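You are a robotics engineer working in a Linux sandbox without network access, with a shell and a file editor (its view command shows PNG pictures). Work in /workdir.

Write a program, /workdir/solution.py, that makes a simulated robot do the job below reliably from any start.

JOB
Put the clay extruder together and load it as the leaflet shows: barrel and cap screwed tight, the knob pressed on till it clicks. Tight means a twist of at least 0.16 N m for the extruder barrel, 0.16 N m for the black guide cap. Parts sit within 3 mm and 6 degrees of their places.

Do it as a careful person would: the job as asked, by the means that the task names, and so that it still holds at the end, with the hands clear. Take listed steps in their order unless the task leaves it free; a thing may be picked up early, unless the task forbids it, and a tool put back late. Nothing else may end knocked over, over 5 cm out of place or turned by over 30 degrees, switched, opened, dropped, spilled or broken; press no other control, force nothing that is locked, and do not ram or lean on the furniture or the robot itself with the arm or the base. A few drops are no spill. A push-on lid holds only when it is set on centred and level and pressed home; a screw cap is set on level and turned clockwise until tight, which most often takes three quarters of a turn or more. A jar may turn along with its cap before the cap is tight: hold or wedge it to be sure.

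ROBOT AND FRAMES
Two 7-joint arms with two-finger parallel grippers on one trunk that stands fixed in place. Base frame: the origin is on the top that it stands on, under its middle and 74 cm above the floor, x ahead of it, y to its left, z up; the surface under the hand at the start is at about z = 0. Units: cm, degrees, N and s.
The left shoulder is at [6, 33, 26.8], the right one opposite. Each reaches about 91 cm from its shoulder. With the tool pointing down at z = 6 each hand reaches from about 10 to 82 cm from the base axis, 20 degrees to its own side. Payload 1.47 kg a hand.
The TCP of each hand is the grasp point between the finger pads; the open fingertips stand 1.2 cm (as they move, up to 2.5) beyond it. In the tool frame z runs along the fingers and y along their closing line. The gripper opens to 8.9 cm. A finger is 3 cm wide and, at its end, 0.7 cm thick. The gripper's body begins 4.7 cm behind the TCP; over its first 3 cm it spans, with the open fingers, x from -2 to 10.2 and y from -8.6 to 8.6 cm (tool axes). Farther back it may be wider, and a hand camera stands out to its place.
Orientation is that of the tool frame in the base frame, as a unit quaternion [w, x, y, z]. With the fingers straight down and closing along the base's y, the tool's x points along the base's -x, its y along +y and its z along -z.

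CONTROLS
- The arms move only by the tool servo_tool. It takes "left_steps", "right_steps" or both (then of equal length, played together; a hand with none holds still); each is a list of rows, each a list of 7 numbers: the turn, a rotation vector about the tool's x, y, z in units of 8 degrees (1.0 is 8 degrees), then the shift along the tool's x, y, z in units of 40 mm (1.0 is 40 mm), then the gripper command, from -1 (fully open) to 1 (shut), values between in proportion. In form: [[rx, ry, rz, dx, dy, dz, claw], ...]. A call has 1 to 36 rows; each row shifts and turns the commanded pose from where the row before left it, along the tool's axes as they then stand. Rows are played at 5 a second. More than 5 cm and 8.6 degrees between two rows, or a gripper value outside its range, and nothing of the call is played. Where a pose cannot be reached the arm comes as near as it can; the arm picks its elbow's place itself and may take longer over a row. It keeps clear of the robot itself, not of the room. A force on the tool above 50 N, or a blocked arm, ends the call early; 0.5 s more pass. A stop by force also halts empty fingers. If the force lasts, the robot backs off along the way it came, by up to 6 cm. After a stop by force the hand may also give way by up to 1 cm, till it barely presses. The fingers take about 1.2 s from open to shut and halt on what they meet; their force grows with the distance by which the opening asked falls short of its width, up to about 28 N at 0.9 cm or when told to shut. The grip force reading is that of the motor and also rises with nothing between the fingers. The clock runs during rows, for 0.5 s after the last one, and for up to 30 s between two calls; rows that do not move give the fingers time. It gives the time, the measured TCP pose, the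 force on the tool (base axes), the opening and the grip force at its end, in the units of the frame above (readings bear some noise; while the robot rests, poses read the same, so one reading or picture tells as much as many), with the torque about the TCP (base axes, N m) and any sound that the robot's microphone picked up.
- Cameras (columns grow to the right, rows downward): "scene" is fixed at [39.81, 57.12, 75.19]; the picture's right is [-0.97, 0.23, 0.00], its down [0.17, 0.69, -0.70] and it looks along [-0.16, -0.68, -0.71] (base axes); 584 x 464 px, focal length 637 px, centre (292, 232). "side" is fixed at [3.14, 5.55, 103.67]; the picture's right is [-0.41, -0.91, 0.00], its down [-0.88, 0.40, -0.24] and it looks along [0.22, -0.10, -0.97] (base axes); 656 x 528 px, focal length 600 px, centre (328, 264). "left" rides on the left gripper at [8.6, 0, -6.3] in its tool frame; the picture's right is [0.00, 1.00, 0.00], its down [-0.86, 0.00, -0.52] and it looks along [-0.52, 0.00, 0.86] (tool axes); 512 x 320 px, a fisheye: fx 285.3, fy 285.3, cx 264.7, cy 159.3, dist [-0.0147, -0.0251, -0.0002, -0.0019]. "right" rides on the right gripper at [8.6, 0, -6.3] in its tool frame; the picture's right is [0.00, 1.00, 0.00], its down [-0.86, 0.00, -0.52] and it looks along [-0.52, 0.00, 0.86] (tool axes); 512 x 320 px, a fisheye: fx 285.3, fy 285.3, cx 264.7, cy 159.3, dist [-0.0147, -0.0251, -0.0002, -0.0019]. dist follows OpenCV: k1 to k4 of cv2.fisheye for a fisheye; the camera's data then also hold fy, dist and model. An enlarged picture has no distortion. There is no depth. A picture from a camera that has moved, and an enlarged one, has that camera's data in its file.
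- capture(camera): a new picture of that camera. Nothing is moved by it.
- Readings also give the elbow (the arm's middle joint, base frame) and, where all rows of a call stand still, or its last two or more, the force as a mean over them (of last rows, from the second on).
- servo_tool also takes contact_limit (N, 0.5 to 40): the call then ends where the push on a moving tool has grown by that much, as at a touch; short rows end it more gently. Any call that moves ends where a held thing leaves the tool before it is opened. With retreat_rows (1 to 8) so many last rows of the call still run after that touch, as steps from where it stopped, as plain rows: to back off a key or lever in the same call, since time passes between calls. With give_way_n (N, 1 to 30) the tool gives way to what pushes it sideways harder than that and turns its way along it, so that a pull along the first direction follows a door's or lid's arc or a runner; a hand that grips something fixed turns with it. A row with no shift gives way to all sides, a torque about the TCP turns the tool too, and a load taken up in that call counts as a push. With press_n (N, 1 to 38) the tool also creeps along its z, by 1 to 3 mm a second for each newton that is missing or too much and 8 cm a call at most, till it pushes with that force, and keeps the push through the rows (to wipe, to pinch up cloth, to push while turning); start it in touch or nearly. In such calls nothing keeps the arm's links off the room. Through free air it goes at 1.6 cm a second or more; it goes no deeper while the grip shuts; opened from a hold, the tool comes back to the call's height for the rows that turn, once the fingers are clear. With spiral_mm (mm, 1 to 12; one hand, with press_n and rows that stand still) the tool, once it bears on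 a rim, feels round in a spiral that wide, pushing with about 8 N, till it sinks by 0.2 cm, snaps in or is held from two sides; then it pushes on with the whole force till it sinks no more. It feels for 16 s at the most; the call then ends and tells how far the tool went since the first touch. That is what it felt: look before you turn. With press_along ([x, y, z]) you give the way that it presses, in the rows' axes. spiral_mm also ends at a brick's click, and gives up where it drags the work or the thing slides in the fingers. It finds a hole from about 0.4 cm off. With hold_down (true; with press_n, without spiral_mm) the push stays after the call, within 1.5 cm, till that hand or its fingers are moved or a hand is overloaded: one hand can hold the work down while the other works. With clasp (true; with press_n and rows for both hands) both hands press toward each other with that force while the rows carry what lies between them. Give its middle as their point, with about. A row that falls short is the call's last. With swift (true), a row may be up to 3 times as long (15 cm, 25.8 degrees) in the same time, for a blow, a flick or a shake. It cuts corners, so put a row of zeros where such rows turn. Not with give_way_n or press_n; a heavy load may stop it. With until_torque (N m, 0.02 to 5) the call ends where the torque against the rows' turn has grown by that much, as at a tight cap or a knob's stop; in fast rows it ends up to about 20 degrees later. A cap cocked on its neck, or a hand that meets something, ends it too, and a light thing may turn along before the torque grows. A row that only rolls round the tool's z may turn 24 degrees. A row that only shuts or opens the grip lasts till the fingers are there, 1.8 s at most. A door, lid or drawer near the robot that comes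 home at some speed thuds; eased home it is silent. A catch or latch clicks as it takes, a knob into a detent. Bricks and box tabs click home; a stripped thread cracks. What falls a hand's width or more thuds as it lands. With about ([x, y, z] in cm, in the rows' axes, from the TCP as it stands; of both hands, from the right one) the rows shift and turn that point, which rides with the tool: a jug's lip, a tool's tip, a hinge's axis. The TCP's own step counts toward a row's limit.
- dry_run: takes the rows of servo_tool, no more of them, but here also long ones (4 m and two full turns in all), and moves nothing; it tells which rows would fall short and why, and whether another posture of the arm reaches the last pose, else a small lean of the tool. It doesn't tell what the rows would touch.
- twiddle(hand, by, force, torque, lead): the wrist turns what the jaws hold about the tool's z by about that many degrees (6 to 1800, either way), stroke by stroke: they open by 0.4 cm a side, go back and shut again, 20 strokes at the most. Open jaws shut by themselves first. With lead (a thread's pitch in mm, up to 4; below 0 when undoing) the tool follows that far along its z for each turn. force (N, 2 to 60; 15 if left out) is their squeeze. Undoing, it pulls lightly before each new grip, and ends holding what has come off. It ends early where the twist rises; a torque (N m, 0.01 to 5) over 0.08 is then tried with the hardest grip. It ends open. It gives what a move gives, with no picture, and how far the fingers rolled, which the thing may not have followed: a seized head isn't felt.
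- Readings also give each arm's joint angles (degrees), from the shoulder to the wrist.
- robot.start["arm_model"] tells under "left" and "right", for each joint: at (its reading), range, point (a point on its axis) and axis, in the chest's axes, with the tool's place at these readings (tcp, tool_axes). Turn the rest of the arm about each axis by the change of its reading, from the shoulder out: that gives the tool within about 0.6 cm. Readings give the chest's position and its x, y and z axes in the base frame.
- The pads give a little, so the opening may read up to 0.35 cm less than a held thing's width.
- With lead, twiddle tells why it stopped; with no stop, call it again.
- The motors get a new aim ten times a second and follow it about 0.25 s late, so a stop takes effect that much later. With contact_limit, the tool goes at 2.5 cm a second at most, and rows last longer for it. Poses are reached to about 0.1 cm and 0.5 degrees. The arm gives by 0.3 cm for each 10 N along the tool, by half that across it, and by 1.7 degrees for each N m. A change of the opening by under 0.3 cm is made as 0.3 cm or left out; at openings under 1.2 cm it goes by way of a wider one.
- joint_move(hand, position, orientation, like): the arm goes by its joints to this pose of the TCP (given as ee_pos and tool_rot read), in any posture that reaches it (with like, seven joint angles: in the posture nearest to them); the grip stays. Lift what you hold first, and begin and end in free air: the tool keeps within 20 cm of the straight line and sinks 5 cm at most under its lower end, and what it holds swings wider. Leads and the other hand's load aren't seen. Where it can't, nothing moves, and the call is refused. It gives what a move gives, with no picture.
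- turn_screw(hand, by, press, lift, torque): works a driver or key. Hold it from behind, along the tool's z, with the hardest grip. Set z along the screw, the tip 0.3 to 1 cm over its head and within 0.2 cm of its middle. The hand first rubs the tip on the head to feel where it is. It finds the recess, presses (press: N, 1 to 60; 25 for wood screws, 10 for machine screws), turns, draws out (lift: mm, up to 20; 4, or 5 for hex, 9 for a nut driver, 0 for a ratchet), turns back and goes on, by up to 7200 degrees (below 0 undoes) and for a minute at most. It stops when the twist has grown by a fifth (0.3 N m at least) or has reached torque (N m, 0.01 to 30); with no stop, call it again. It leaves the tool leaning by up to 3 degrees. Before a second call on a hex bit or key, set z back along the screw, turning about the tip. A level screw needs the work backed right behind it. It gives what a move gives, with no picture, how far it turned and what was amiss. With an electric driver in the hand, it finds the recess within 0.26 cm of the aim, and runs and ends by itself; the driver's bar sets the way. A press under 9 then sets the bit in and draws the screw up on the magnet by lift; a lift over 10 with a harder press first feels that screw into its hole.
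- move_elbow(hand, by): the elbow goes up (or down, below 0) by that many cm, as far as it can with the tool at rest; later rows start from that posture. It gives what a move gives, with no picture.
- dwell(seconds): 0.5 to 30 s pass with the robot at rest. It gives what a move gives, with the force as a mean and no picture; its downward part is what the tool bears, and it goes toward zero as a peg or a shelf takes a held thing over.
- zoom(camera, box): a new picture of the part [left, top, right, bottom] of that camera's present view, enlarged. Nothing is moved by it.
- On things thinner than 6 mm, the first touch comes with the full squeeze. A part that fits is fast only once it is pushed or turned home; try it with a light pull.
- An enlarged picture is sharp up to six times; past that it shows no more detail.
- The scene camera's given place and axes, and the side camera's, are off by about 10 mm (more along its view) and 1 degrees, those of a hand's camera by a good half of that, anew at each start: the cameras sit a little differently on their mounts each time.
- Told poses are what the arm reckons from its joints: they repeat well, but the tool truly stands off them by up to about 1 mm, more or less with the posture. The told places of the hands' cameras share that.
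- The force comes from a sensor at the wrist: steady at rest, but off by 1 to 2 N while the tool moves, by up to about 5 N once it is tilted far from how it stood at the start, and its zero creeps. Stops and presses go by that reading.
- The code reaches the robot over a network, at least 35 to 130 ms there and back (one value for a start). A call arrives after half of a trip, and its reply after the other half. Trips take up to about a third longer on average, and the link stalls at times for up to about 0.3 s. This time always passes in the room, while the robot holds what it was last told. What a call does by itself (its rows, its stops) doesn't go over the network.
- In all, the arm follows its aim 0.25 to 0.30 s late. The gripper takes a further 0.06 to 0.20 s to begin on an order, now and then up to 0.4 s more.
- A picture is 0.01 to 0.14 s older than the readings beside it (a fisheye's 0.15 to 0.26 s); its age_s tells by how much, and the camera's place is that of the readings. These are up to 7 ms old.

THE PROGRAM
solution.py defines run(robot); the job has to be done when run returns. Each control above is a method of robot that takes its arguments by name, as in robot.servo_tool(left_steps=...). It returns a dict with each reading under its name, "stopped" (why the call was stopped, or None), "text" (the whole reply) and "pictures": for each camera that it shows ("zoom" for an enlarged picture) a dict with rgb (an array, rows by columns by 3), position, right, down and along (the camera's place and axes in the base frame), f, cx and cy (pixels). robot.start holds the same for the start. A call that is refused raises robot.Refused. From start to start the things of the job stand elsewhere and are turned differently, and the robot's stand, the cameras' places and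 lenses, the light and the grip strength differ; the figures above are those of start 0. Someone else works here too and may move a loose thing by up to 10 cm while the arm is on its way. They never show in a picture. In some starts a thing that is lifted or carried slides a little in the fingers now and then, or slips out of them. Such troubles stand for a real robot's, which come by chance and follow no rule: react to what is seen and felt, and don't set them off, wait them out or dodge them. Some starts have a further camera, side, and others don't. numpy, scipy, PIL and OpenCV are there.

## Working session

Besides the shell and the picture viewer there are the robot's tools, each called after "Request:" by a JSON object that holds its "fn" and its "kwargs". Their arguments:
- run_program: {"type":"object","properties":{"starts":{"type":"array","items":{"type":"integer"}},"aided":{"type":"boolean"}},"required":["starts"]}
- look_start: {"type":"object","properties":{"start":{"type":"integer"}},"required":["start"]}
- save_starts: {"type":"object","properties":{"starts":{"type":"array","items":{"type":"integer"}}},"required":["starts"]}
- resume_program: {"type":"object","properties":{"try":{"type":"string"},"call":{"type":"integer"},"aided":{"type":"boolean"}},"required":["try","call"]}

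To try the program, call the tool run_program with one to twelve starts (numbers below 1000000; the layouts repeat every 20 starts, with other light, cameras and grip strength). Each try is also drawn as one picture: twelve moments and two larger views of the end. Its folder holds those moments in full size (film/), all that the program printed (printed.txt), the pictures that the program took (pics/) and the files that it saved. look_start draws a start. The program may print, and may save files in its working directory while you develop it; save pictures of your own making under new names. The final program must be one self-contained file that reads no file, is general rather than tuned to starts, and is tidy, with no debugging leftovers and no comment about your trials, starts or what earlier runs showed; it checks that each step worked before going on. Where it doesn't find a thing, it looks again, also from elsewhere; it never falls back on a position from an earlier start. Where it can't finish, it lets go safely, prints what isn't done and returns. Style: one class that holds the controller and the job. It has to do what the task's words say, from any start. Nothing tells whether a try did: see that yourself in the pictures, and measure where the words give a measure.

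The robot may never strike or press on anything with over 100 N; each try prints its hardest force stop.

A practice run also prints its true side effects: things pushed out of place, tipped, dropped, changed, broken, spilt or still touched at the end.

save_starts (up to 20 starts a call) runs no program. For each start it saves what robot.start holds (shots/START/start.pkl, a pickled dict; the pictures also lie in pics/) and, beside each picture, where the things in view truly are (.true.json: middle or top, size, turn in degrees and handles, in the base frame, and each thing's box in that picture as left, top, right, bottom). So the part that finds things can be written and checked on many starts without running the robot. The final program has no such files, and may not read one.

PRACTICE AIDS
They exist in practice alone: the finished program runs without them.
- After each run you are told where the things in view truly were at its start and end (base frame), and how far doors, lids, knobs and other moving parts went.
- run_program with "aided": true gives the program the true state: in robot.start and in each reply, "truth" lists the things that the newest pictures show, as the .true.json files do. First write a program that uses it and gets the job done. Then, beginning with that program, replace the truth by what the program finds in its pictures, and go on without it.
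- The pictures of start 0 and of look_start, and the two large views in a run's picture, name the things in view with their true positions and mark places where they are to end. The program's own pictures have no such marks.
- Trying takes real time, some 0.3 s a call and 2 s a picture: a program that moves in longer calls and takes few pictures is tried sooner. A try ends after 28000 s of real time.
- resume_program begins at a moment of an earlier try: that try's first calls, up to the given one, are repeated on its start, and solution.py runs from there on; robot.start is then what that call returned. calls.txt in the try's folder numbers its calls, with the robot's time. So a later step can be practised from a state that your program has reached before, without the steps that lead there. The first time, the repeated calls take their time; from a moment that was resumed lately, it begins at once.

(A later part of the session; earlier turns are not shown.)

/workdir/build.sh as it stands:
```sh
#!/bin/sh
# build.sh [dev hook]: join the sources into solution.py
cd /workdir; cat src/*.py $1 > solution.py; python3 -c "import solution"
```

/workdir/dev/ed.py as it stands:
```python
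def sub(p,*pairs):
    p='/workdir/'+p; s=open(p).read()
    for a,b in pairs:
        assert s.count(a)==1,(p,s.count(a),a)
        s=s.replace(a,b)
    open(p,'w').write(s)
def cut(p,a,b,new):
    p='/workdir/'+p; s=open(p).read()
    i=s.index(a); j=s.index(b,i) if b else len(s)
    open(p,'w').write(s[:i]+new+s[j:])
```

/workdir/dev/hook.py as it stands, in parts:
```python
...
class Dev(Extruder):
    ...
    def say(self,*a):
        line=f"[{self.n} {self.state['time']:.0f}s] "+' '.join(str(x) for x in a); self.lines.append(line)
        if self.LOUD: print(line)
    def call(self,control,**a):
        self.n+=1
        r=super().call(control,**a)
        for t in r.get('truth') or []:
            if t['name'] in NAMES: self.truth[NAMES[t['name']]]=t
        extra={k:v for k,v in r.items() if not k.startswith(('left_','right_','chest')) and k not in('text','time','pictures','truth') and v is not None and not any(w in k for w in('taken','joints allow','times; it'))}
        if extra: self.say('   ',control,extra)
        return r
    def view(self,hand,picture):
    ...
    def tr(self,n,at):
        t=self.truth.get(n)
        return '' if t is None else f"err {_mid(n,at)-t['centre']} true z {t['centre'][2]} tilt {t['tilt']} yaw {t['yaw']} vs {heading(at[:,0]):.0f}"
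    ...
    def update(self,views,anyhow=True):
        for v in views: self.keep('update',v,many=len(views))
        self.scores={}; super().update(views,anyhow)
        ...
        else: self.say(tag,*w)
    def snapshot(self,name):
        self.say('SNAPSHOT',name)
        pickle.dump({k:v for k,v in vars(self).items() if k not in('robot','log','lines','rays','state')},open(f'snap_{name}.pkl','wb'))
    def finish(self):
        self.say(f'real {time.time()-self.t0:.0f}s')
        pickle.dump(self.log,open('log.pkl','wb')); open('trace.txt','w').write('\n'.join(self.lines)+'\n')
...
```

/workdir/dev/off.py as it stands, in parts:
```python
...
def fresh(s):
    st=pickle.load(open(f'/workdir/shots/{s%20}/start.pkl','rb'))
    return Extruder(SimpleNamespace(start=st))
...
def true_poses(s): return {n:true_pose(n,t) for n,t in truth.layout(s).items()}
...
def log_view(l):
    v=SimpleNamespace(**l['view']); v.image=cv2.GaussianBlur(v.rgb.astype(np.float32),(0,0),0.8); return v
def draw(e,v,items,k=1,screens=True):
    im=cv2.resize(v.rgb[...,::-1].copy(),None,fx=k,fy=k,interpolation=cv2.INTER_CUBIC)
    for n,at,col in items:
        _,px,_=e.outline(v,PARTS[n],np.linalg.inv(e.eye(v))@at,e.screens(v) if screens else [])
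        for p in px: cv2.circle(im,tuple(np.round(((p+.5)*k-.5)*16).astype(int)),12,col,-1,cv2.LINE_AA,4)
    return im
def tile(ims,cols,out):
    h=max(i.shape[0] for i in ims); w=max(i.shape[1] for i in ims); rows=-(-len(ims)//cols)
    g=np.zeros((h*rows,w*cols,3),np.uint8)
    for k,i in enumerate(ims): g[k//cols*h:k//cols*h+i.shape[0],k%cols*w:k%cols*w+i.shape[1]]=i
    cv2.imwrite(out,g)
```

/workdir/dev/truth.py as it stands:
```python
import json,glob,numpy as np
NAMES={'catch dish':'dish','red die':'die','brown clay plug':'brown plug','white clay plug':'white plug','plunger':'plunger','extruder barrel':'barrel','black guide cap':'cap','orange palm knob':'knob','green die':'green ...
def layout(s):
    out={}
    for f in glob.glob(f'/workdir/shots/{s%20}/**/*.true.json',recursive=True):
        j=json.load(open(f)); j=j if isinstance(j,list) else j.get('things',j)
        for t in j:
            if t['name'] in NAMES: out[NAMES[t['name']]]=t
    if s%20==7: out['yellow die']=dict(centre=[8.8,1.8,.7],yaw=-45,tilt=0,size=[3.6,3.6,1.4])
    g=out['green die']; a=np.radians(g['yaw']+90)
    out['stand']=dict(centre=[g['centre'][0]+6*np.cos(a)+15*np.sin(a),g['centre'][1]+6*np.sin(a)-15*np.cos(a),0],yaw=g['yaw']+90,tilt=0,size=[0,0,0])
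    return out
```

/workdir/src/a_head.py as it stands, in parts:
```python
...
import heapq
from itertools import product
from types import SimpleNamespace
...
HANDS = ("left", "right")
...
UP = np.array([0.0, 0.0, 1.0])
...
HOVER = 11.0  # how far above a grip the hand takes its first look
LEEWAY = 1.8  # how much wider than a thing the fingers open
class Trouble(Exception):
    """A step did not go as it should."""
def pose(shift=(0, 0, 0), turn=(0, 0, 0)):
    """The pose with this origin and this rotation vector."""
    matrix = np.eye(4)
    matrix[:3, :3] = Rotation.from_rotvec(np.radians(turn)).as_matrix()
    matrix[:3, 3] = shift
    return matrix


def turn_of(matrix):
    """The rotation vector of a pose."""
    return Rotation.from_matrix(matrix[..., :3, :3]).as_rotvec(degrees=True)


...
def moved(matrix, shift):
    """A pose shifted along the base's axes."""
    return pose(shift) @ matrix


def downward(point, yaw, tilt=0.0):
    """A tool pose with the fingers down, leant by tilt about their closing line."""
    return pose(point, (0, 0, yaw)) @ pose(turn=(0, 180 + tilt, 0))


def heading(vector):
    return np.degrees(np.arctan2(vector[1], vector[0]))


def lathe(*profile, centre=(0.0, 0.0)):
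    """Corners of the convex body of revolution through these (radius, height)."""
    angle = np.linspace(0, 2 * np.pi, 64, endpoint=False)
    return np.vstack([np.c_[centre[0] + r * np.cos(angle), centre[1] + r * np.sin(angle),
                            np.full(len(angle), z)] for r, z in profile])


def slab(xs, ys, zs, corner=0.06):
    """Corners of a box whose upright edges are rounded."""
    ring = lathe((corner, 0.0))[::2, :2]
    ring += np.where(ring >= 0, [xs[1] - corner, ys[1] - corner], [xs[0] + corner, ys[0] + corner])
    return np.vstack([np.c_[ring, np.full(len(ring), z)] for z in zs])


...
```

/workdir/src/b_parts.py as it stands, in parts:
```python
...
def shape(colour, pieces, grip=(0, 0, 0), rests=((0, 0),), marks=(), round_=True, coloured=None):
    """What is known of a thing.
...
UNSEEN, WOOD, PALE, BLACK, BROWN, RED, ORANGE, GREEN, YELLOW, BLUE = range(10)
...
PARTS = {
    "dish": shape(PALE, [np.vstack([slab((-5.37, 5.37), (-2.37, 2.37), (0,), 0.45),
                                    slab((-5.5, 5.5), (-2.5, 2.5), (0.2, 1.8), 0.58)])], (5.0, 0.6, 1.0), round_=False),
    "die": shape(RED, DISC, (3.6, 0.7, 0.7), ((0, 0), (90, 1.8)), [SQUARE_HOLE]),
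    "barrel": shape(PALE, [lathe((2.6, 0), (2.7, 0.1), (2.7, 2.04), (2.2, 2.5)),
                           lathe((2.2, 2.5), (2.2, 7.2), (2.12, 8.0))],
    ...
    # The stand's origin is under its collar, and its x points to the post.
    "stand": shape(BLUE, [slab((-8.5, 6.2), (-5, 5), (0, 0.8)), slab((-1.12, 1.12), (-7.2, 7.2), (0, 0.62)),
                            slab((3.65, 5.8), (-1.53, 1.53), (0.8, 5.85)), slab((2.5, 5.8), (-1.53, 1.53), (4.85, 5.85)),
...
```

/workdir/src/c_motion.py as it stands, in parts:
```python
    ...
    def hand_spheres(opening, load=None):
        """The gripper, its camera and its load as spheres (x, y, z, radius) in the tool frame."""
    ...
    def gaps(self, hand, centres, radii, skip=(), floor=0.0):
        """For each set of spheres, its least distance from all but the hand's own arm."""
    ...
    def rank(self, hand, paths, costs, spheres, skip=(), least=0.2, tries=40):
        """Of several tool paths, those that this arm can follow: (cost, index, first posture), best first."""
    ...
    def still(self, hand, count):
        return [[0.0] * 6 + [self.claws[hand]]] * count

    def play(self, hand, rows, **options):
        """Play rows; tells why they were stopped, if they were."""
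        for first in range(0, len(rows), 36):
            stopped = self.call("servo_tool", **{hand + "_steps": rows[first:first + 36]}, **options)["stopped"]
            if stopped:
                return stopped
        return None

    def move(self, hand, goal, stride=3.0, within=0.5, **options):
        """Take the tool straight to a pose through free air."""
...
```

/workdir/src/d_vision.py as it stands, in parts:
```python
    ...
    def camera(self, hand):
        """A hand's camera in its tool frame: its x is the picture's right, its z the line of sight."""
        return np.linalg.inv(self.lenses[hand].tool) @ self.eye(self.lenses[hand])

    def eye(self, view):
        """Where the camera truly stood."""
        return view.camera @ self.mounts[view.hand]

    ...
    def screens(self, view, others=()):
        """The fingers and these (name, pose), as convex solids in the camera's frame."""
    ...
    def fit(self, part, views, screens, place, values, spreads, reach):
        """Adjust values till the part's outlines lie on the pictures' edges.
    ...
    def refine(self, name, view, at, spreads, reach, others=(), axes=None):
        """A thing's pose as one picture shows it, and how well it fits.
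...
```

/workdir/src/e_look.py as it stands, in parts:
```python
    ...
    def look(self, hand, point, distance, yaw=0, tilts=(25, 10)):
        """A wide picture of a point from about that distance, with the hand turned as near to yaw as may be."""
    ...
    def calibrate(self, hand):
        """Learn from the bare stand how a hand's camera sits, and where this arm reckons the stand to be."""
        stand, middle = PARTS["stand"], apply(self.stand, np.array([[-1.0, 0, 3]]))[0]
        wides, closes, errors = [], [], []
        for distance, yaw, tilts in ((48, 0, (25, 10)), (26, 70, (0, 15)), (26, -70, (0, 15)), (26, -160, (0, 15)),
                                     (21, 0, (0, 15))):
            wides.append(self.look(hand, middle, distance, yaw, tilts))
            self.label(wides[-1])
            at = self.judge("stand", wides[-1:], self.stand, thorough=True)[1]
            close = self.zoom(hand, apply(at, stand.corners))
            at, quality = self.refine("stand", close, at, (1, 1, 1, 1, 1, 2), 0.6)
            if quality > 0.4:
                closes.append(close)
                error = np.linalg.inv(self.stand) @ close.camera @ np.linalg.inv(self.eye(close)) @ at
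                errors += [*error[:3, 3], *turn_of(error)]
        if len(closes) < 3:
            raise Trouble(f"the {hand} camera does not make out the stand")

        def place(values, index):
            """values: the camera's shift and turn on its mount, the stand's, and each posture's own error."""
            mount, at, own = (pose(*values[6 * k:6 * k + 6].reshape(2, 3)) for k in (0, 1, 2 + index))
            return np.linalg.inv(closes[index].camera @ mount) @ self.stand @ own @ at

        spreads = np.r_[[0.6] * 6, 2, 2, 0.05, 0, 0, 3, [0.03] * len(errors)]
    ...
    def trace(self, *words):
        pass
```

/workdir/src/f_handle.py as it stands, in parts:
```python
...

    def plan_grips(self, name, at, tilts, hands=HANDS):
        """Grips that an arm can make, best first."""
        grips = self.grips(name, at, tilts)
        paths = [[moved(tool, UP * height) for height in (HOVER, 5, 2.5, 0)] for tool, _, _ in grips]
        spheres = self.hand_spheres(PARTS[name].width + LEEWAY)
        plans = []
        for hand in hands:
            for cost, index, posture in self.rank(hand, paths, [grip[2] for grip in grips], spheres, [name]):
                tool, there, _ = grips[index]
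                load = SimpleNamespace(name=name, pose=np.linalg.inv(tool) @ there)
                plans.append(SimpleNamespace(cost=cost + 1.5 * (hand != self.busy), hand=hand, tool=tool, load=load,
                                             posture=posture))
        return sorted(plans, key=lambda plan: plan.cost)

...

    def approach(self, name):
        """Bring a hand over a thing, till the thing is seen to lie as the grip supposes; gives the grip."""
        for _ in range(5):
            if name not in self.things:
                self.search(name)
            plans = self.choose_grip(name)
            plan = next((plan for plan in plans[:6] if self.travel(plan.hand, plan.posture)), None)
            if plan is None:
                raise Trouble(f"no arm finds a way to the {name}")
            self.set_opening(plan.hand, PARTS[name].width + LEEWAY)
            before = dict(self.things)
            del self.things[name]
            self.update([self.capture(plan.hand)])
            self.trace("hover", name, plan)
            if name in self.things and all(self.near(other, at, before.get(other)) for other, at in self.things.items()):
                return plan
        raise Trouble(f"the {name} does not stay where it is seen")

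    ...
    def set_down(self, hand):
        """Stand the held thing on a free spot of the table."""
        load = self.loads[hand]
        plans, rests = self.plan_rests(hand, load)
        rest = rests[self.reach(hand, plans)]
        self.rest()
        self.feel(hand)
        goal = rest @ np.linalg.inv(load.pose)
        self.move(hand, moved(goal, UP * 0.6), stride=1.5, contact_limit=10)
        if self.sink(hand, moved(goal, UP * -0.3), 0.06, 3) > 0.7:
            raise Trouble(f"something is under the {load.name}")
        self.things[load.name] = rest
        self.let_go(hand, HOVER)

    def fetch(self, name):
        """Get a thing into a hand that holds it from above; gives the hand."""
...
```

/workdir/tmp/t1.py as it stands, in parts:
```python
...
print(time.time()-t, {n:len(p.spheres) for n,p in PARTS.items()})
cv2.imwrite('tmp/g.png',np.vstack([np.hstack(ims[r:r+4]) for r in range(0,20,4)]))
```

```bash
cd /workdir && cat > tmp/t4.py <<'E'
import sys; sys.path.insert(0,'dev')
from off import *
def calib(e,h,closes,st,sp_scale=0.0,own=0.03):
    stand=PARTS['stand']; e.mounts[h]=np.eye(4); errors=[]
    for c in closes:
        at=st
        for r in (1.2,0.6): at,q=e.refine('stand',c,at,(1,1,1,1,1,2),r)
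        er=np.linalg.inv(st)@at; errors+=[*er[:3,3],*turn_of(er)]
    def place(v,i):
        m,at,o=(pose(*v[6*k:6*k+6].reshape(2,3)) for k in (0,1,2+i))
        return np.linalg.inv(closes[i].camera@m)@st@o@at@np.diag([1+v[-3],1+v[-2],1+v[-1],1])
    sp=np.r_[[0.6]*6,2,2,0.05,0,0,3,[own]*len(errors),[sp_scale]*3]; v=np.r_[np.zeros(12),errors,0,0,0]
    for r in (0.3,0.15):
        v,q=e.fit(stand,closes,[e.screens(c) for c in closes],place,v,sp,r); e.mounts[h]=pose(v[:3],v[3:6])
    return v,q,st@pose(v[6:9],v[9:12])
if __name__=='__main__':
  for s in (24,21):
    L=pickle.load(open(f'runs/013_start{s}/log.pkl','rb')); e=fresh(s); T=true_poses(s)
    for h in HANDS:
        C=[log_view(l) for l in L if l['tag']=='cal' and l['view']['hand']==h]; P=[l for l in L if l['tag']=='part' and l['view']['hand']==h]
        e.lenses[h]=C[0]
        for tag,cs,sc in (('5',C[:5],0),('all',C,0),('all+s',C,0.02)):
            v,q,st=calib(e,h,cs,L[-1]['stand'],sc)
            out=[]
            for l in P:
                n=l['name']; at=T[n]; vw=log_view(l)
                if n=='die': continue
                for r in (0.4,0.15): at,qq=e.refine(n,vw,at,(2,2,2,0,0,0),r)
                out.append(str((at-T[n])[:3,3]))
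            print(s,h,tag,len(cs),f'q {q:.2f}',v[:6],(st-T['stand'])[:3,3],f'{v[11]+heading(L[-1]["stand"][:,0]):.2f}',100*v[-3:],*out)
E
python3 tmp/t4.py
```

```text
24 left 5 5 q 0.46 [-0.45  0.09 -1.18  0.42  0.52 -0.3 ] [-0.05 -0.24 -0.01] 0.42 [0. 0. 0.] [-0.14 -0.27  0.15] [-0.14 -0.27  0.17]
24 left all 10 q 0.41 [-0.42  0.1  -1.07  0.41  0.48  0.08] [-0.03 -0.25 -0.01] 0.26 [0. 0. 0.] [-0.07 -0.26  0.07] [-0.07 -0.26  0.09]
24 left all+s 10 q 0.45 [-0.42  0.13 -1.02  0.45  0.48  0.14] [-0.03 -0.25 -0.  ] 0.08 [-0.43 -0.43  0.29] [-0.03 -0.26  0.03] [-0.03 -0.25  0.06]
24 right 5 5 q 0.48 [ 0.01  0.09 -0.39  0.33  0.23 -0.15] [ 0.1   0.01 -0.01] 0.32 [0. 0. 0.] [0.05 0.   0.14] [ 0.05 -0.01  0.14]
24 right all 10 q 0.46 [ 0.01  0.11 -0.34  0.36  0.21  0.19] [ 0.1  -0.   -0.01] 0.02 [0. 0. 0.] [ 0.08 -0.    0.11] [ 0.09 -0.01  0.12]
24 right all+s 10 q 0.51 [-0.    0.11 -0.27  0.32  0.23  0.2 ] [ 0.11 -0.   -0.01] -0.00 [-0.34 -0.46  0.82] [ 0.13 -0.01  0.05] [ 0.14 -0.02  0.06]
21 left 5 5 q 0.48 [-0.08  0.58 -1.1   0.03 -0.09 -0.04] [-0.09 -0.04 -0.02] 0.08 [0. 0. 0.] [-0.18 -0.03  0.15] [-0.17 -0.05  0.16]
21 left all 10 q 0.47 [-0.1   0.59 -1.09  0.04 -0.06  0.03] [-0.09 -0.04 -0.02] 0.02 [0. 0. 0.] [-0.16 -0.04  0.14] [-0.15 -0.06  0.15]
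21 left all+s 10 q 0.46 [-0.1   0.64 -1.    0.09 -0.06  0.02] [-0.09 -0.03 -0.01] 0.04 [-0.3  -0.41  0.79] [-0.09 -0.04  0.08] [-0.08 -0.06  0.09]
21 right 5 5 q 0.46 [ 0.12 -0.1   0.8   0.7   0.12 -0.19] [ 0.1  -0.07 -0.  ] -0.00 [0. 0. 0.] [ 0.05 -0.08  0.21] [ 0.01 -0.11  0.11] [ 0.05 -0.09  0.18]
21 right all 10 q 0.44 [ 0.12 -0.11  0.84  0.69  0.12 -0.3 ] [ 0.1  -0.06 -0.01] 0.11 [0. 0. 0.] [ 0.06 -0.08  0.18] [ 0.02 -0.12  0.08] [ 0.06 -0.09  0.15]
21 right all+s 10 q 0.46 [ 0.13 -0.11  0.91  0.66  0.11 -0.36] [ 0.1  -0.06 -0.01] 0.14 [-0.32 -0.44  0.45] [ 0.1  -0.07  0.12] [ 0.06 -0.13  0.02] [ 0.1  -0.08  0.09]
```

```bash
cd /workdir && python3 - <<'E'
import sys; sys.path.insert(0,'dev')
from ed import *
cut('src/b_parts.py','    "stand": shape(BLUE','}\nLOOSE','''    "stand": shape(BLUE, [slab((-8.47, 6.17), (-4.975, 4.975), (0, 0.8)), slab((-1.1, 1.1), (-7.17, 7.17), (0, 0.62)),
                          slab((3.65, 5.78), (-1.52, 1.52), (0.8, 5.89)), slab((2.5, 5.78), (-1.52, 1.52), (4.88, 5.89)),
                          lathe((3.19, 4.88), (3.19, 5.89)), lathe((2.14, 5.89), (2.14, 6.86), (2.09, 6.91)),
                          lathe((0.4, 0.62), (0.4, 0.9), centre=(0, 6.19)),
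                          lathe((0.4, 0.62), (0.4, 0.9), centre=(0, -6.19))], round_=False, coloured=5),
''')
sub('src/e_look.py',('''        for distance, yaw, tilts in ((48, 0, (25, 10)), (26, 70, (0, 15)), (26, -70, (0, 15)), (26, -160, (0, 15)),
                                     (21, 0, (0, 15))):
            wides.append(self.look(hand, middle, distance, yaw, tilts))
''','''        for aside, distance, yaw, tilt in ((0, 48, 0, 25), (0, 24, 70, 0), (0, 24, -70, 0), (0, 26, -160, 0),
                                           (11, 22, 0, 0), (-11, 22, 0, 0), (0, 18, 0, 0)):
            wides.append(self.look(hand, middle + (0, aside, 0), distance, yaw, (tilt, 12)))
'''),("if quality > 0.4:","if quality > 0.3:"),("if len(closes) < 3:","if len(closes) < 4:"))
cut('src/f_handle.py','    def plan_grips','    def approach','''    def plan_grips(self, name, at, tilts, least):
        """Grips that an arm can make with that much room to spare, best first."""
        grips = self.grips(name, at, tilts)
        paths = [[moved(tool, UP * height) for height in (HOVER, 5, 2.5, 0)] for tool, _, _ in grips]
        spheres = self.hand_spheres(PARTS[name].width + LEEWAY)
        plans = []
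        for hand in HANDS:
            for cost, index, posture in self.rank(hand, paths, [grip[2] for grip in grips], spheres, [name], least):
                tool, there, _ = grips[index]
                load = SimpleNamespace(name=name, pose=np.linalg.inv(tool) @ there)
                plans.append(SimpleNamespace(cost=cost + 1.5 * (hand != self.busy), hand=hand, tool=tool, load=load,
                                             posture=posture))
        return sorted(plans, key=lambda plan: plan.cost)

    def plan_rests(self, hand, load, standing):
        """Ways to stand or lay a held thing on a free spot, as (plans, the thing's poses)."""
        name = load.name
        grid = np.array([(x, y, 0.0) for x in range(16, 50, 3) for y in range(-36, 37, 3)])
        free = self.gaps(hand, grid[:, None] + UP, np.zeros(1), [name], floor=-50)
        here = self.things.get(name, self.tool(hand))[:3, 3]
        spots = grid[np.argsort(np.maximum(12 - free, 0) + 0.08 * np.linalg.norm(grid - here, axis=1))[:24:3]]
        rests = [(index * 0.2, at) for index, spot in enumerate(spots) for at in self.ways_to_rest(name, spot, standing)]
        costs, rests = zip(*rests)
        paths = [[moved(rest, UP * height) @ np.linalg.inv(load.pose) for height in (HOVER, 5, 2.5, 0.1)]
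                 for rest in rests]
        spheres = self.hand_spheres(PARTS[name].width + LEEWAY, load)
        plans = self.rank(hand, paths, costs, spheres, [name], least=0.6, tries=60)
        if not standing:  # it has to lie so that the next grip can stand it up
            plans = list(islice((plan for plan in plans[:24] if self.plan_grips(name, rests[plan[1]], (45,), 2.0)), 3))
        return plans, rests

    @staticmethod
    def ways_to_rest(name, spot, standing):
        part = PARTS[name]
        tilt, height = (0, 0) if standing else next(rest for rest in part.rests if rest[0] % 180)
        for yaw in range(0, 360, 30):
            at = pose(spot + UP * height, (0, 0, yaw)) @ pose(turn=(0, tilt, 0))
            yield moved(at, -at[:3, 2] * part.height / 2 * [1, 1, 0])

    def choose_grip(self, name):
        """Grips from straight above if the thing stands and there is room; else grips to set it down better."""
        at = self.things[name]
        if at[2, 2] > 0.9:
            options = [((0,), None, 0.2), ((15, -15, 30, -30, 45), True, 0.2)]
        else:
            options = [((45, 35, 55, -35), True, 1.0), ((0, 15, -15, 30, -30, 45), False, 0.2)]
        for tilts, standing, least in options:
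            plans = self.plan_grips(name, at, tilts, least)
            if standing is not None:
                plans = list(islice((plan for plan in plans[:12] if self.plan_rests(plan.hand, plan.load, standing)[0]), 3))
            if plans:
                return plans
        raise Trouble(f"no grip reaches the {name}")

''')
sub('src/f_handle.py',('''        """Stand the held thing on a free spot of the table."""
        load = self.loads[hand]
        plans, rests = self.plan_rests(hand, load)
''','''        """Stand the held thing on a free spot of the table, or else lay it there."""
        load = self.loads[hand]
        plans, rests = self.plan_rests(hand, load, standing=True)
        if not plans and len(PARTS[load.name].rests) > 1:
            plans, rests = self.plan_rests(hand, load, standing=False)
'''))
sub('src/a_head.py',("from itertools import product","from itertools import islice, product"))
sub('dev/hook.py',("        if extra: self.say('   ',control,extra)\n","""        h=a.get('hand') or ('left' if 'left_steps' in a else 'right' if 'right_steps' in a else None)
        if h and control!='joint_move':
            T=np.linalg.inv(self.stands[h])@self.tool(h) if h in self.stands else self.tool(h)
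            self.say('  ~',control[:5],h[0],len(a.get(h+'_steps',[])),T[:3,3],f'yaw {heading(T[:,1])-90:.1f}',T[:2,2]*57.3,'F',r[h+'_ft_force'],r[h+'_wrist_torque'],'o',r[h+'_opening'],r[h+'_grasp_force'],extra or '')
        elif extra: self.say('   ',control,extra)
"""),("""    def snapshot(self,name):""","""    def fetch(self,name):
        self.snapshot(name.replace(' ','_')); h=super().fetch(name); self.snapshot(name.replace(' ','_')+'_held'); return h
    def restore(self,path):
        vars(self).update(pickle.load(open(path,'rb')))
    def snapshot(self,name):"""),("('robot','log','lines','rays','state')","('robot','log','lines','rays','state','t0')"))
E
./build.sh dev/hook.py
cat > tmp/tr.sh <<'E'
#!/bin/sh
# tr.sh RUN [from-pattern] : trace without per-call lines
grep -v '  ~ ' /workdir/runs/$1*/trace.txt | cut -c1-${2:-200}
E
chmod +x tmp/tr.sh
```

```text
(no output)
```

Request:
{"fn": "run_program", "kwargs": {"starts": [24], "aided": true}}

```text
start 24: the program ran to its end; ended at 242 s after 146 calls; force stops 0; side effects: none; picture: runs/014_start24/film.png
truly, at the start (base frame, cm): catch dish middle [48.3, 29.0, 0.9], turned 101.0 degrees; red die middle [16.1, 10.4, 0.7], turned -37.0 degrees; brown clay plug middle [44.2, 2.0, 1.2], turned -145.0 degrees; white clay plug middle [43.4, -24.3, 1.2], turned -82.0 degrees; plunger middle [43.3, -5.4, 3.4], turned 16.0 degrees; extruder barrel middle [34.8, 16.4, 2.5], turned -118.0 degrees; black guide cap middle [22.9, -23.6, 0.8], turned 52.0 degrees; orange palm knob middle [44.4, -17.8, 1.1], turned 94.0 degrees; clay extruder leaflet middle [58.1, -6.7, 13.3], turned -90.0 degrees; green die middle [26.5, 16.0, 0.7], turned -90.0 degrees; yellow die middle [27.5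, 30.0, 0.7], turned -90.0 degrees
truly, at the end (base frame, cm): catch dish middle [30.1, 0.8, 1.9], turned -90.0 degrees; red die middle [32.5, 0.9, 7.0], turned -90.0 degrees; brown clay plug middle [44.2, 2.0, 1.2], turned -145.0 degrees; white clay plug middle [43.4, -24.3, 1.2], turned -82.0 degrees; plunger middle [43.3, -5.4, 3.4], turned 16.0 degrees; extruder barrel middle [34.8, 16.4, 2.5], turned -118.0 degrees; black guide cap middle [22.9, -23.6, 0.8], turned 52.0 degrees; orange palm knob middle [44.4, -17.8, 1.1], turned 94.0 degrees; green die middle [26.5, 16.0, 0.7], turned -90.0 degrees; yellow die middle [27.5, 30.0, 0.7], turned -90.0 degrees; clay extruder leaflet middle [58.1, -6.7, 13.3], turned -90.0 degrees
  self.snapshot(name.replace(' ','_')); h=super().fetch(name); self.snapshot(name.replace(' ','_')+'_held'); return h
                                            ~~~~~~~~~~~~~^^^^^^
  File "solution.py", line 1189, in fetch
    hand = self.take(name)
  File "solution.py", line 1128, in take
    raise Trouble(f"the {name} is not under the hand")
<run_path>.Trouble: the barrel is not under the hand
```

```bash
cd /workdir && cut -c1-230 runs/014_start24/trace.txt | sed -n '3,200p' | grep -v "~ servo . [23] "
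```

```text
[38 47s] calibrated left q 0.41 mount [-0.4   0.14 -1.03  0.47  0.44  0.09] stand [32.48  0.77 -0.  ] [0.  0.  0.2] own [0.01 0.01 0.01 0.   0.   0.  ]
[72 91s] calibrated right q 0.48 mount [ 0.04  0.11 -0.3   0.35  0.19  0.19] stand [32.6   1.   -0.01] [0. 0. 0.] own [0.01 0.01 0.01 0.   0.   0.  ]
[76 98s] surveyed leaflet [49. -7.  0.] [0.  0.  0.8] dis 0.79/0.4 die 0.84/0.2 bar 0.79/0.2 bro 0.89/0.1 whi 0.90/0.2 plu 0.83/0.3 cap 0.94/0.1 kno 0.89/0.2 gre 0.88/0.1 yel 0.90/0.3
[76 98s] SNAPSHOT dish
[83 135s] hover dish left cost 3.9 yaw -169 tilt -0 score 0.89 err [-0.03 -0.07  0.  ] true z 0.9 tilt 0 yaw 101.0 vs 11
[84 140s]   ~ servo l 5 [19.37 28.76  5.07] yaw -168.8 [0.23 0.02] F [0.0, 0.2, 0.1] [-0.05, -0.01, -0.01] o 6.8 0.0 
[85 140s] inspect dish q 0.45 err [-0.07  0.02  0.  ] true z 0.9 tilt 0 yaw 101.0 vs -169
[87 144s]   ~ servo l 7 [19.42 28.88  2.9 ] yaw -169.4 [-0.31 -0.37] F [-0.1, 0.4, 0.0] [-0.08, -0.02, -0.01] o 6.8 0.1 
[90 149s]   ~ servo l 10 [19.36 28.93 13.8 ] yaw -168.9 [-0.12  0.1 ] F [0.0, 0.3, -0.3] [-0.05, -0.03, -0.02] o 4.99 23.3 
[91 149s] feel dish q 0.75 open 4.99 d [-0.05 -0.01 -0.02] [-0.  -0.9 -0. ] mid [-3.67 -0.01  1.94] err [-0.14 -0.04 -0.04] true z 11.9 tilt 0 yaw 101.0 vs -169
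[91 149s] feel dish q 0.68 open 4.99 d [-0.  0.  0.] [-0. -0. -0.] mid [-3.67 -0.01  1.95] err [-0.15 -0.04 -0.04] true z 11.9 tilt 0 yaw 101.0 vs -169
[91 149s] SNAPSHOT dish_held
[95 154s] feel dish q 0.53 open 4.99 d [-0.12 -0.04  0.39] [-0.   1.3  0. ] mid [-3.79 -0.05  2.33] err [ 0.24 -0.11 -0.38] true z 10.2 tilt 1 yaw -89.0 vs 0
[95 154s] feel dish q 0.67 open 4.99 d [-0.1  -0.    0.06] [-0.  -1.2 -0. ] mid [-3.89 -0.05  2.39] err [ 0.34 -0.11 -0.44] true z 10.2 tilt 1 yaw -89.0 vs 0
[95 154s] base stand q 0.09 d [-0.    0.01  0.  ]
[96 159s]   ~ servo l 17 [-13.21   0.04   5.24] yaw -0.2 [-1.15 -0.34] F [0.2, -0.1, -0.1] [-0.01, 0.04, -0.01] o 4.99 23.0 
[99 162s]   ~ servo l 4 [-13.26   0.09   4.38] yaw -0.2 [-1.15 -0.34] F [-0.2, 0.2, -0.4] [-0.05, -0.02, -0.01] o 4.99 23.2 
[101 168s]   ~ servo l 17 [-5.77  0.04  4.28] yaw -0.2 [-1.26 -0.23] F [-0.1, 0.2, -0.2] [-0.06, -0.05, -0.01] o 4.99 23.4 
[102 169s]   ~ servo l 10 [-5.79 -0.01  4.21] yaw -0.1 [-1.03 -0.34] F [0.0, 0.1, 0.9] [-0.08, -0.12, -0.02] o 4.99 23.7 {'stopped': "stopped in row 6 (left hand): the force on the tool changed by as much as was asked; the command
[102 169s] sink left [-0.01 -0.07  0.3 ] foot [-1.95 -0.09  0.86] F [0.0, 0.1, 0.9] [-0.08, -0.12, -0.02]
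[104 174s]   ~ servo l 9 [-5.79  0.04 14.22] yaw -0.2 [-1.15 -0.45] F [0.3, -0.2, 0.4] [0.01, 0.04, -0.01] o 6.8 0.0 
[105 174s] inspect dish q 0.33 err [ 0.22 -0.21 -0.14] true z 1.9 tilt 5 yaw -90.0 vs 0
[105 174s] check dish [-2.18 -0.17  0.87] [0.5 1.2 0.3] q 0.33
[105 174s] SNAPSHOT die
[115 189s] hover die right cost 2.4 yaw 0 tilt -0 score 0.78 err [ 0.07 -0.    0.  ] true z 0.7 tilt 0 yaw -37.0 vs -0
[118 192s] hover die right cost 0.1 yaw 0 tilt -0 score 0.78 err [0.11 0.02 0.  ] true z 0.7 tilt 0 yaw -37.0 vs 0
[121 195s] hover die right cost 0.1 yaw 0 tilt -0 score 0.80 err [0.11 0.02 0.  ] true z 0.7 tilt 0 yaw -37.0 vs -0
[122 200s]   ~ servo r 6 [-16.34   9.45   4.83] yaw -0.4 [ 0.34 -0.12] F [-0.2, -0.1, 0.1] [0.02, -0.03, 0.0] o 5.39 0.1 
[123 200s] inspect die q 0.86 err [0.2  0.01 0.02] true z 0.7 tilt 0 yaw -37.0 vs 53
[125 204s]   ~ servo r 5 [-16.31   9.44   3.2 ] yaw -0.0 [0.11 0.11] F [0.1, -0.4, -0.1] [0.07, 0.01, 0.0] o 5.39 0.1 
[127 208s]   ~ servo r 10 [-16.36   9.4   14.16] yaw -0.0 [0.11 0.11] F [0.0, -0.1, -0.2] [0.02, 0.0, -0.01] o 3.56 24.1 
[128 208s] feel die q 0.99 open 3.56 d [ 0.06  0.01 -0.04] [-0.   0.4  0. ] mid [0.07 0.01 2.42] err [0.08 0.02 0.03] true z 11.7 tilt 0 yaw -37.0 vs 53
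[128 208s] feel die q 0.82 open 3.56 d [ 0.  0. -0.] [-0. -0. -0.] mid [0.07 0.01 2.42] err [0.08 0.02 0.03] true z 11.7 tilt 0 yaw -37.0 vs 53
[128 208s] SNAPSHOT die_held
[131 211s] feel die q 0.88 open 3.56 d [ 0.05  0.09 -0.03] [-0.  -0.3 -0. ] mid [0.12 0.1  2.38] err [ 0.16 -0.04  0.11] true z 12.5 tilt 0 yaw -90.0 vs 0
[131 211s] feel die q 0.92 open 3.56 d [ 0.01  0.01 -0.01] [0.  0.2 0.1] mid [0.13 0.11 2.37] err [ 0.16 -0.02  0.12] true z 12.5 tilt 0 yaw -90.0 vs -0
[131 211s] base stand q 0.39 d [0.03 0.02 0.  ]
[132 213s]   ~ servo r 7 [-0.07 -0.12 10.38] yaw -52.8 [ 0.67 -0.2 ] F [0.0, -0.2, -0.3] [0.04, -0.01, 0.01] o 3.56 24.0 
[135 219s]   ~ servo r 21 [-0.03 -0.23  9.49] yaw -52.8 [ 0.15 -0.2 ] F [0.0, -0.1, 0.0] [0.04, -0.02, 0.0] o 3.56 24.1 {'stopped': "stopped in row 16 (right hand): the force on the tool changed by as much as was asked; the comman
[135 219s] sink left [-0.   -0.07  0.28] foot [-0.01 -0.07  6.43] F [0.0, -0.1, 0.0] [0.04, -0.02, 0.0]
[137 222s]   ~ servo r 7 [-0.07 -0.18 15.51] yaw -52.8 [ 0.46 -0.36] F [-0.1, -0.1, -0.1] [0.02, -0.01, 0.0] o 5.37 0.1 
[138 222s] inspect die q 0.78 err [0.1  0.04 0.09] true z 7.0 tilt 0 yaw -90.0 vs 2
[138 222s] check die [ 0.   -0.05  6.41] [0.3 0.2 2.4] q 0.78
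[138 222s] SNAPSHOT barrel
[141 230s] hover barrel right cost 0.9 yaw 23 tilt -0 score 0.79 err [ 0.07 -0.03  0.  ] true z 2.5 tilt 95 yaw -118.0 vs 61
[144 238s] hover barrel right cost 1.7 yaw -119 tilt -0 score 0.74 err [ 0.04 -0.04  0.  ] true z 2.5 tilt 95 yaw -118.0 vs 63
[145 242s]   ~ servo r 4 [ 1.69 14.28  8.84] yaw -117.2 [ 0.06 -0.1 ] F [0.1, 0.0, -0.1] [0.01, 0.01, 0.0] o 6.16 0.1 
[146 242s] inspect barrel q 0.44 err [ 0.07 -0.11  0.  ] true z 2.5 tilt 95 yaw -118.0 vs 62
[146 242s] Traceback (most recent call last):
  File "solution.py", line 1334, in run
    try: e.assemble(); e.snapshot('end')
         ~~~~~~~~~~^^
  File "solution.py", line 1263, in assemble
    self.fit_barrel(self.fetch("barrel"))
                    ~~~~~~~~~~^^^^^^^^^^
  File "solution.py", line 1323, in fetch
    self.snapshot(name.replace(' ','_')); h=super().fetch(name); self.snapshot(name.replace(' ','_')+'_held'); return h
                                            ~~~~~~~~~~~~~^^^^^^
  File "solution.py", line 1189, in fetch
    hand = self.take(name)
  File "solution.py", line 1128, in take
    raise Trouble(f"the {name} is not under the hand")
<run_path>.Trouble: the barrel is not under the hand

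[146 242s] real 134s
```

```bash
cd /workdir && cat > tmp/ov.py <<'E'
import sys; sys.path.insert(0,'dev')
from off import *
d=glob.glob(f'runs/{sys.argv[1]}*')[0]; s=int(d.split('start')[1].split('_')[0]); e=fresh(s); L=[l for l in pickle.load(open(d+'/log.pkl','rb')) if l['tag']!='update']
ims=[]
for n in map(int,sys.argv[2].split(',')):
    ls=[l for l in L if l['view']['n']==n]; v=log_view(ls[0]); e.mounts=ls[0]['mounts']; e.lenses[v.hand]=v
    last={l['name']:l for l in ls if 'name' in l}
    im=draw(e,v,[(k,l['at'],(0,255,0) if l['tag']!='base' else (255,255,0)) for k,l in last.items()] if len(sys.argv)<5 else [])
    cv2.putText(im,str(n),(3,16),0,0.6,(255,0,255),2); ims.append(im)
tile(ims,int(sys.argv[3]) if len(sys.argv)>3 else 3,'tmp/g.png')
E
python3 tmp/ov.py 014 85,91,95,128,131,146; grep "^\[\(8[4-9]\|13[2-7]\|9[6-9]\|10[0-3]\) " runs/014_start24/trace.txt | grep "~" | cut -c1-330
```

```text
[84 140s]   ~ servo l 5 [19.37 28.76  5.07] yaw -168.8 [0.23 0.02] F [0.0, 0.2, 0.1] [-0.05, -0.01, -0.01] o 6.8 0.0 
[86 142s]   ~ servo l 3 [19.31 28.88  4.54] yaw -168.8 [0.22 0.14] F [0.3, 0.4, -0.1] [-0.08, 0.02, 0.0] o 6.8 0.1 
[87 144s]   ~ servo l 7 [19.42 28.88  2.9 ] yaw -169.4 [-0.31 -0.37] F [-0.1, 0.4, 0.0] [-0.08, -0.02, -0.01] o 6.8 0.1 
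[88 145s]   ~ servo l 3 [19.37 28.91  2.88] yaw -168.9 [0.23 0.02] F [0.1, -0.4, 0.0] [0.03, 0.01, 0.0] o 6.8 0.2 
[89 146s]   ~ servo l 3 [19.37 28.91  2.88] yaw -168.9 [0.22 0.14] F [0.2, -0.3, 0.3] [0.04, 0.03, -0.01] o 4.99 23.7 
[96 159s]   ~ servo l 17 [-13.21   0.04   5.24] yaw -0.2 [-1.15 -0.34] F [0.2, -0.1, -0.1] [-0.01, 0.04, -0.01] o 4.99 23.0 
[97 160s]   ~ servo l 3 [-13.07   0.01   5.15] yaw -0.2 [-1.15 -0.34] F [-0.3, -0.2, -0.1] [0.0, -0.04, -0.01] o 4.99 23.2 
[98 161s]   ~ servo l 3 [-13.18   0.1    5.11] yaw 0.3 [-1.15  0.11] F [-0.2, 0.4, 0.0] [-0.08, -0.03, -0.01] o 4.99 22.8 
[99 162s]   ~ servo l 4 [-13.26   0.09   4.38] yaw -0.2 [-1.15 -0.34] F [-0.2, 0.2, -0.4] [-0.05, -0.02, -0.01] o 4.99 23.2 
[100 164s]   ~ servo l 3 [-13.13   0.04   4.32] yaw 0.4 [-1.26  0.11] F [-0.1, -0.2, -0.4] [0.01, -0.01, -0.02] o 4.99 23.5 
[101 168s]   ~ servo l 17 [-5.77  0.04  4.28] yaw -0.2 [-1.26 -0.23] F [-0.1, 0.2, -0.2] [-0.06, -0.05, -0.01] o 4.99 23.4 
[102 169s]   ~ servo l 10 [-5.79 -0.01  4.21] yaw -0.1 [-1.03 -0.34] F [0.0, 0.1, 0.9] [-0.08, -0.12, -0.02] o 4.99 23.7 {'stopped': "stopped in row 6 (left hand): the force on the tool changed by as much as was asked; the commanded pose now lies on the row's line, as far along as the tool got", 'stopped in row 6 (left hand)': "
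[103 171s]   ~ servo l 3 [-5.79 -0.01  4.22] yaw -0.1 [-1.03 -0.34] F [0.1, 0.1, 0.1] [-0.03, -0.01, -0.01] o 6.8 0.0 
[132 213s]   ~ servo r 7 [-0.07 -0.12 10.38] yaw -52.8 [ 0.67 -0.2 ] F [0.0, -0.2, -0.3] [0.04, -0.01, 0.01] o 3.56 24.0 
[133 214s]   ~ servo r 3 [ 0.06 -0.15 10.37] yaw -52.8 [ 0.15 -0.2 ] F [-0.1, -0.4, -0.4] [0.07, -0.01, 0.0] o 3.56 23.8 
[134 215s]   ~ servo r 3 [-0.02 -0.23 10.34] yaw -52.8 [ 0.15 -0.2 ] F [0.0, -0.1, -0.2] [0.03, 0.01, 0.01] o 3.56 23.9 
[135 219s]   ~ servo r 21 [-0.03 -0.23  9.49] yaw -52.8 [ 0.15 -0.2 ] F [0.0, -0.1, 0.0] [0.04, -0.02, 0.0] o 3.56 24.1 {'stopped': "stopped in row 16 (right hand): the force on the tool changed by as much as was asked; the commanded pose now lies on the row's line, as far along as the tool got", 'stopped in row 16 (right hand)'
[136 220s]   ~ servo r 3 [-0.03 -0.22  9.49] yaw -52.8 [ 0.15 -0.2 ] F [-0.3, -0.3, -0.3] [0.05, -0.04, 0.0] o 5.37 0.1 
[137 222s]   ~ servo r 7 [-0.07 -0.18 15.51] yaw -52.8 [ 0.46 -0.36] F [-0.1, -0.1, -0.1] [0.02, -0.01, 0.0] o 5.37 0.1 
```

View /workdir/tmp/g.png

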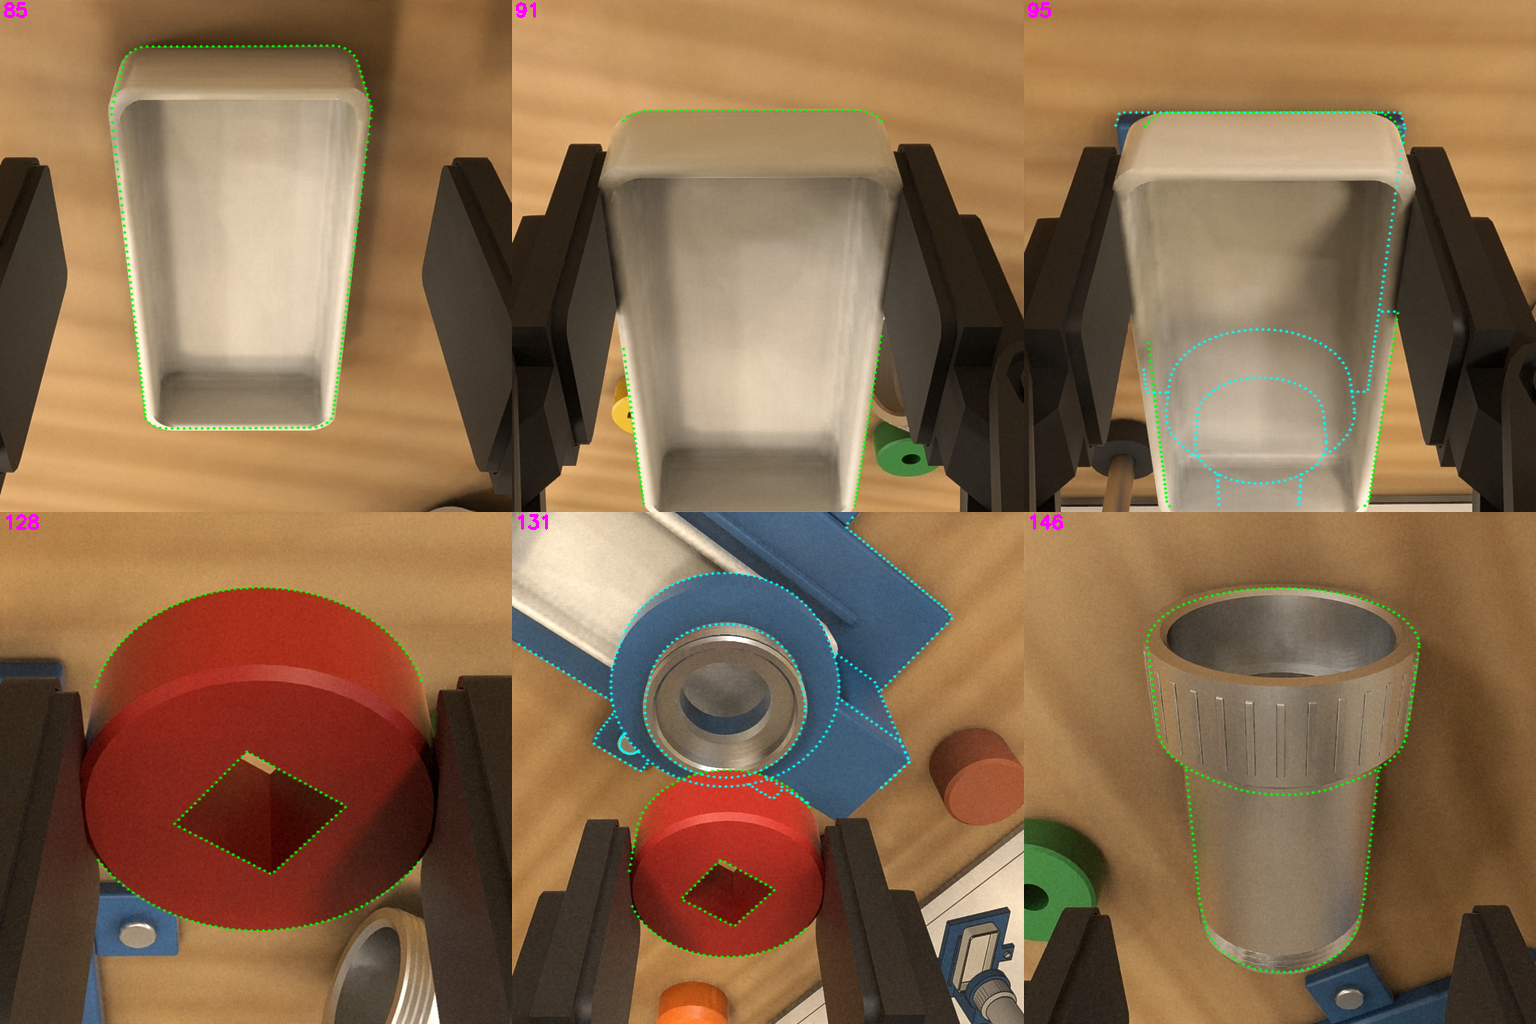

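```bash
cd /workdir && cat > tmp/t5.py <<'E'
import sys; sys.path.insert(0,'dev')
from off import *
L=pickle.load(open('runs/014_start24/log.pkl','rb'))
seen=set()
for l in L:
    v=l['view']
    if v['n'] in seen or v['n']<76: continue
    seen.add(v['n']); c=np.linalg.inv(v['tool'])@v['camera']; print(v['n'],v['hand'],c[:3,3].round(3),turn_of(c))
E
python3 tmp/t5.py
cat > dev/res.sh <<'E'
#!/bin/bash
# res.sh RUN SNAP body.py : build a solution that restores a snapshot and runs body(e)
cd /workdir; d=$(ls -d runs/$1* | head -1)
cat dev/hook.py $3 > dev/probe.py
cat >> dev/probe.py <<EOF
def run(robot):
    e=Dev.__new__(Dev); e.robot=robot; e.state=robot.start; e.lines=[]; e.log=[]; e.rays={}; e.t0=time.time()
    e.restore('/workdir/$d/snap_$2.pkl')
    try: body(e); e.snapshot('end')
    except Exception: e.say(traceback.format_exc()[-1200:]); print(e.lines[-1][-300:])
    finally: e.finish()
EOF
./build.sh dev/probe.py; echo $d; grep "SNAPSHOT $2\$" $d/trace.txt
E
chmod +x dev/res.sh
cat > tmp/b.py <<'E'
def body(e):
    h='right'; st=e.stands[h]
    e.rest(); e.say(sorted(e.call('zoom',camera=h,box=[100,100,200,200]).keys()))
    goal=st@downward((0,0,14),0); e.move(h,goal,within=5)
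    def step(d,n=1,still=2,**o):
        e.play(h,[[0,0,0,*(np.array(d)/4).tolist(),e.claws[h]]]*n+e.still(h,still),**o)
    step((0,0,0)); step((0,0,0))
    for d in [(0.03,0,0)]*5+[(-0.03,0,0)]*5+[(0,0.03,0)]*5+[(0,-0.03,0)]*5: step(d)
    e.say('down'); 
    for k in range(4): step((0,0,0.1),5,contact_limit=4)
    e.rest(2)
E
dev/res.sh 014 die_held tmp/b.py
```

```text
76 right [ 8.39  0.01 -6.23] [-24.29 -24.33  87.77]
83 left [ 8.61  0.09 -6.36] [-24.53 -24.49  87.73]
85 left [ 8.62  0.07 -6.39] [-24.48 -24.59  87.78]
91 left [ 8.62  0.07 -6.36] [-24.49 -24.44  87.73]
95 left [ 8.64 -0.08 -6.35] [-24.28 -24.44  87.73]
105 left [ 8.61 -0.07 -6.35] [-24.2  -24.4   87.68]
115 right [ 8.49  0.02 -6.1 ] [-24.27 -24.51  87.72]
118 right [ 8.46  0.03 -6.14] [-24.3  -24.5   87.73]
121 right [ 8.46  0.03 -6.14] [-24.3  -24.5   87.73]
123 right [ 8.43 -0.   -6.14] [-24.22 -24.41  87.65]
128 right [ 8.45  0.01 -6.12] [-24.22 -24.38  87.69]
131 right [ 8.54  0.11 -6.13] [-24.34 -24.55  87.63]
138 right [ 8.51  0.1  -6.1 ] [-24.42 -24.53  87.66]
141 right [ 8.44 -0.06 -6.12] [-24.2  -24.38  87.69]
144 right [ 8.69  0.16 -6.12] [-24.46 -24.55  87.7 ]
146 right [ 8.69  0.14 -6.15] [-24.43 -24.59  87.67]
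runs/014_start24
[128 208s] SNAPSHOT die_held
```

Request:
{"fn": "resume_program", "kwargs": {"try": "014_start24", "call": 128, "aided": true}}

```text
start 24: the program ran to its end; ended at 248 s after 30 calls; force stops 0; side effects: ext die is still touched; picture: runs/015_start24/film.png
truly, at the start (base frame, cm): catch dish middle [48.3, 29.0, 0.9], turned 101.0 degrees; red die middle [16.1, 10.4, 0.7], turned -37.0 degrees; brown clay plug middle [44.2, 2.0, 1.2], turned -145.0 degrees; white clay plug middle [43.4, -24.3, 1.2], turned -82.0 degrees; plunger middle [43.3, -5.4, 3.4], turned 16.0 degrees; extruder barrel middle [34.8, 16.4, 2.5], turned -118.0 degrees; black guide cap middle [22.9, -23.6, 0.8], turned 52.0 degrees; orange palm knob middle [44.4, -17.8, 1.1], turned 94.0 degrees; clay extruder leaflet middle [58.1, -6.7, 13.3], turned -90.0 degrees; green die middle [26.5, 16.0, 0.7], turned -90.0 degrees; yellow die middle [27.5, 30.0, 0.7], turned -90.0 degrees
truly, at the end (base frame, cm): catch dish middle [30.1, 0.8, 1.9], turned -90.0 degrees; red die middle [32.4, 1.0, 9.5], turned -37.0 degrees; brown clay plug middle [44.2, 2.0, 1.2], turned -145.0 degrees; white clay plug middle [43.4, -24.3, 1.2], turned -82.0 degrees; plunger middle [43.3, -5.4, 3.4], turned 16.0 degrees; extruder barrel middle [34.8, 16.4, 2.5], turned -118.0 degrees; black guide cap middle [22.9, -23.6, 0.8], turned 52.0 degrees; orange palm knob middle [44.4, -17.8, 1.1], turned 94.0 degrees; green die middle [26.5, 16.0, 0.7], turned -90.0 degrees; clay extruder leaflet middle [58.1, -6.7, 13.3], turned -90.0 degrees; yellow die middle [27.5, 30.0, 0.7], turned -90.0 degrees
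```

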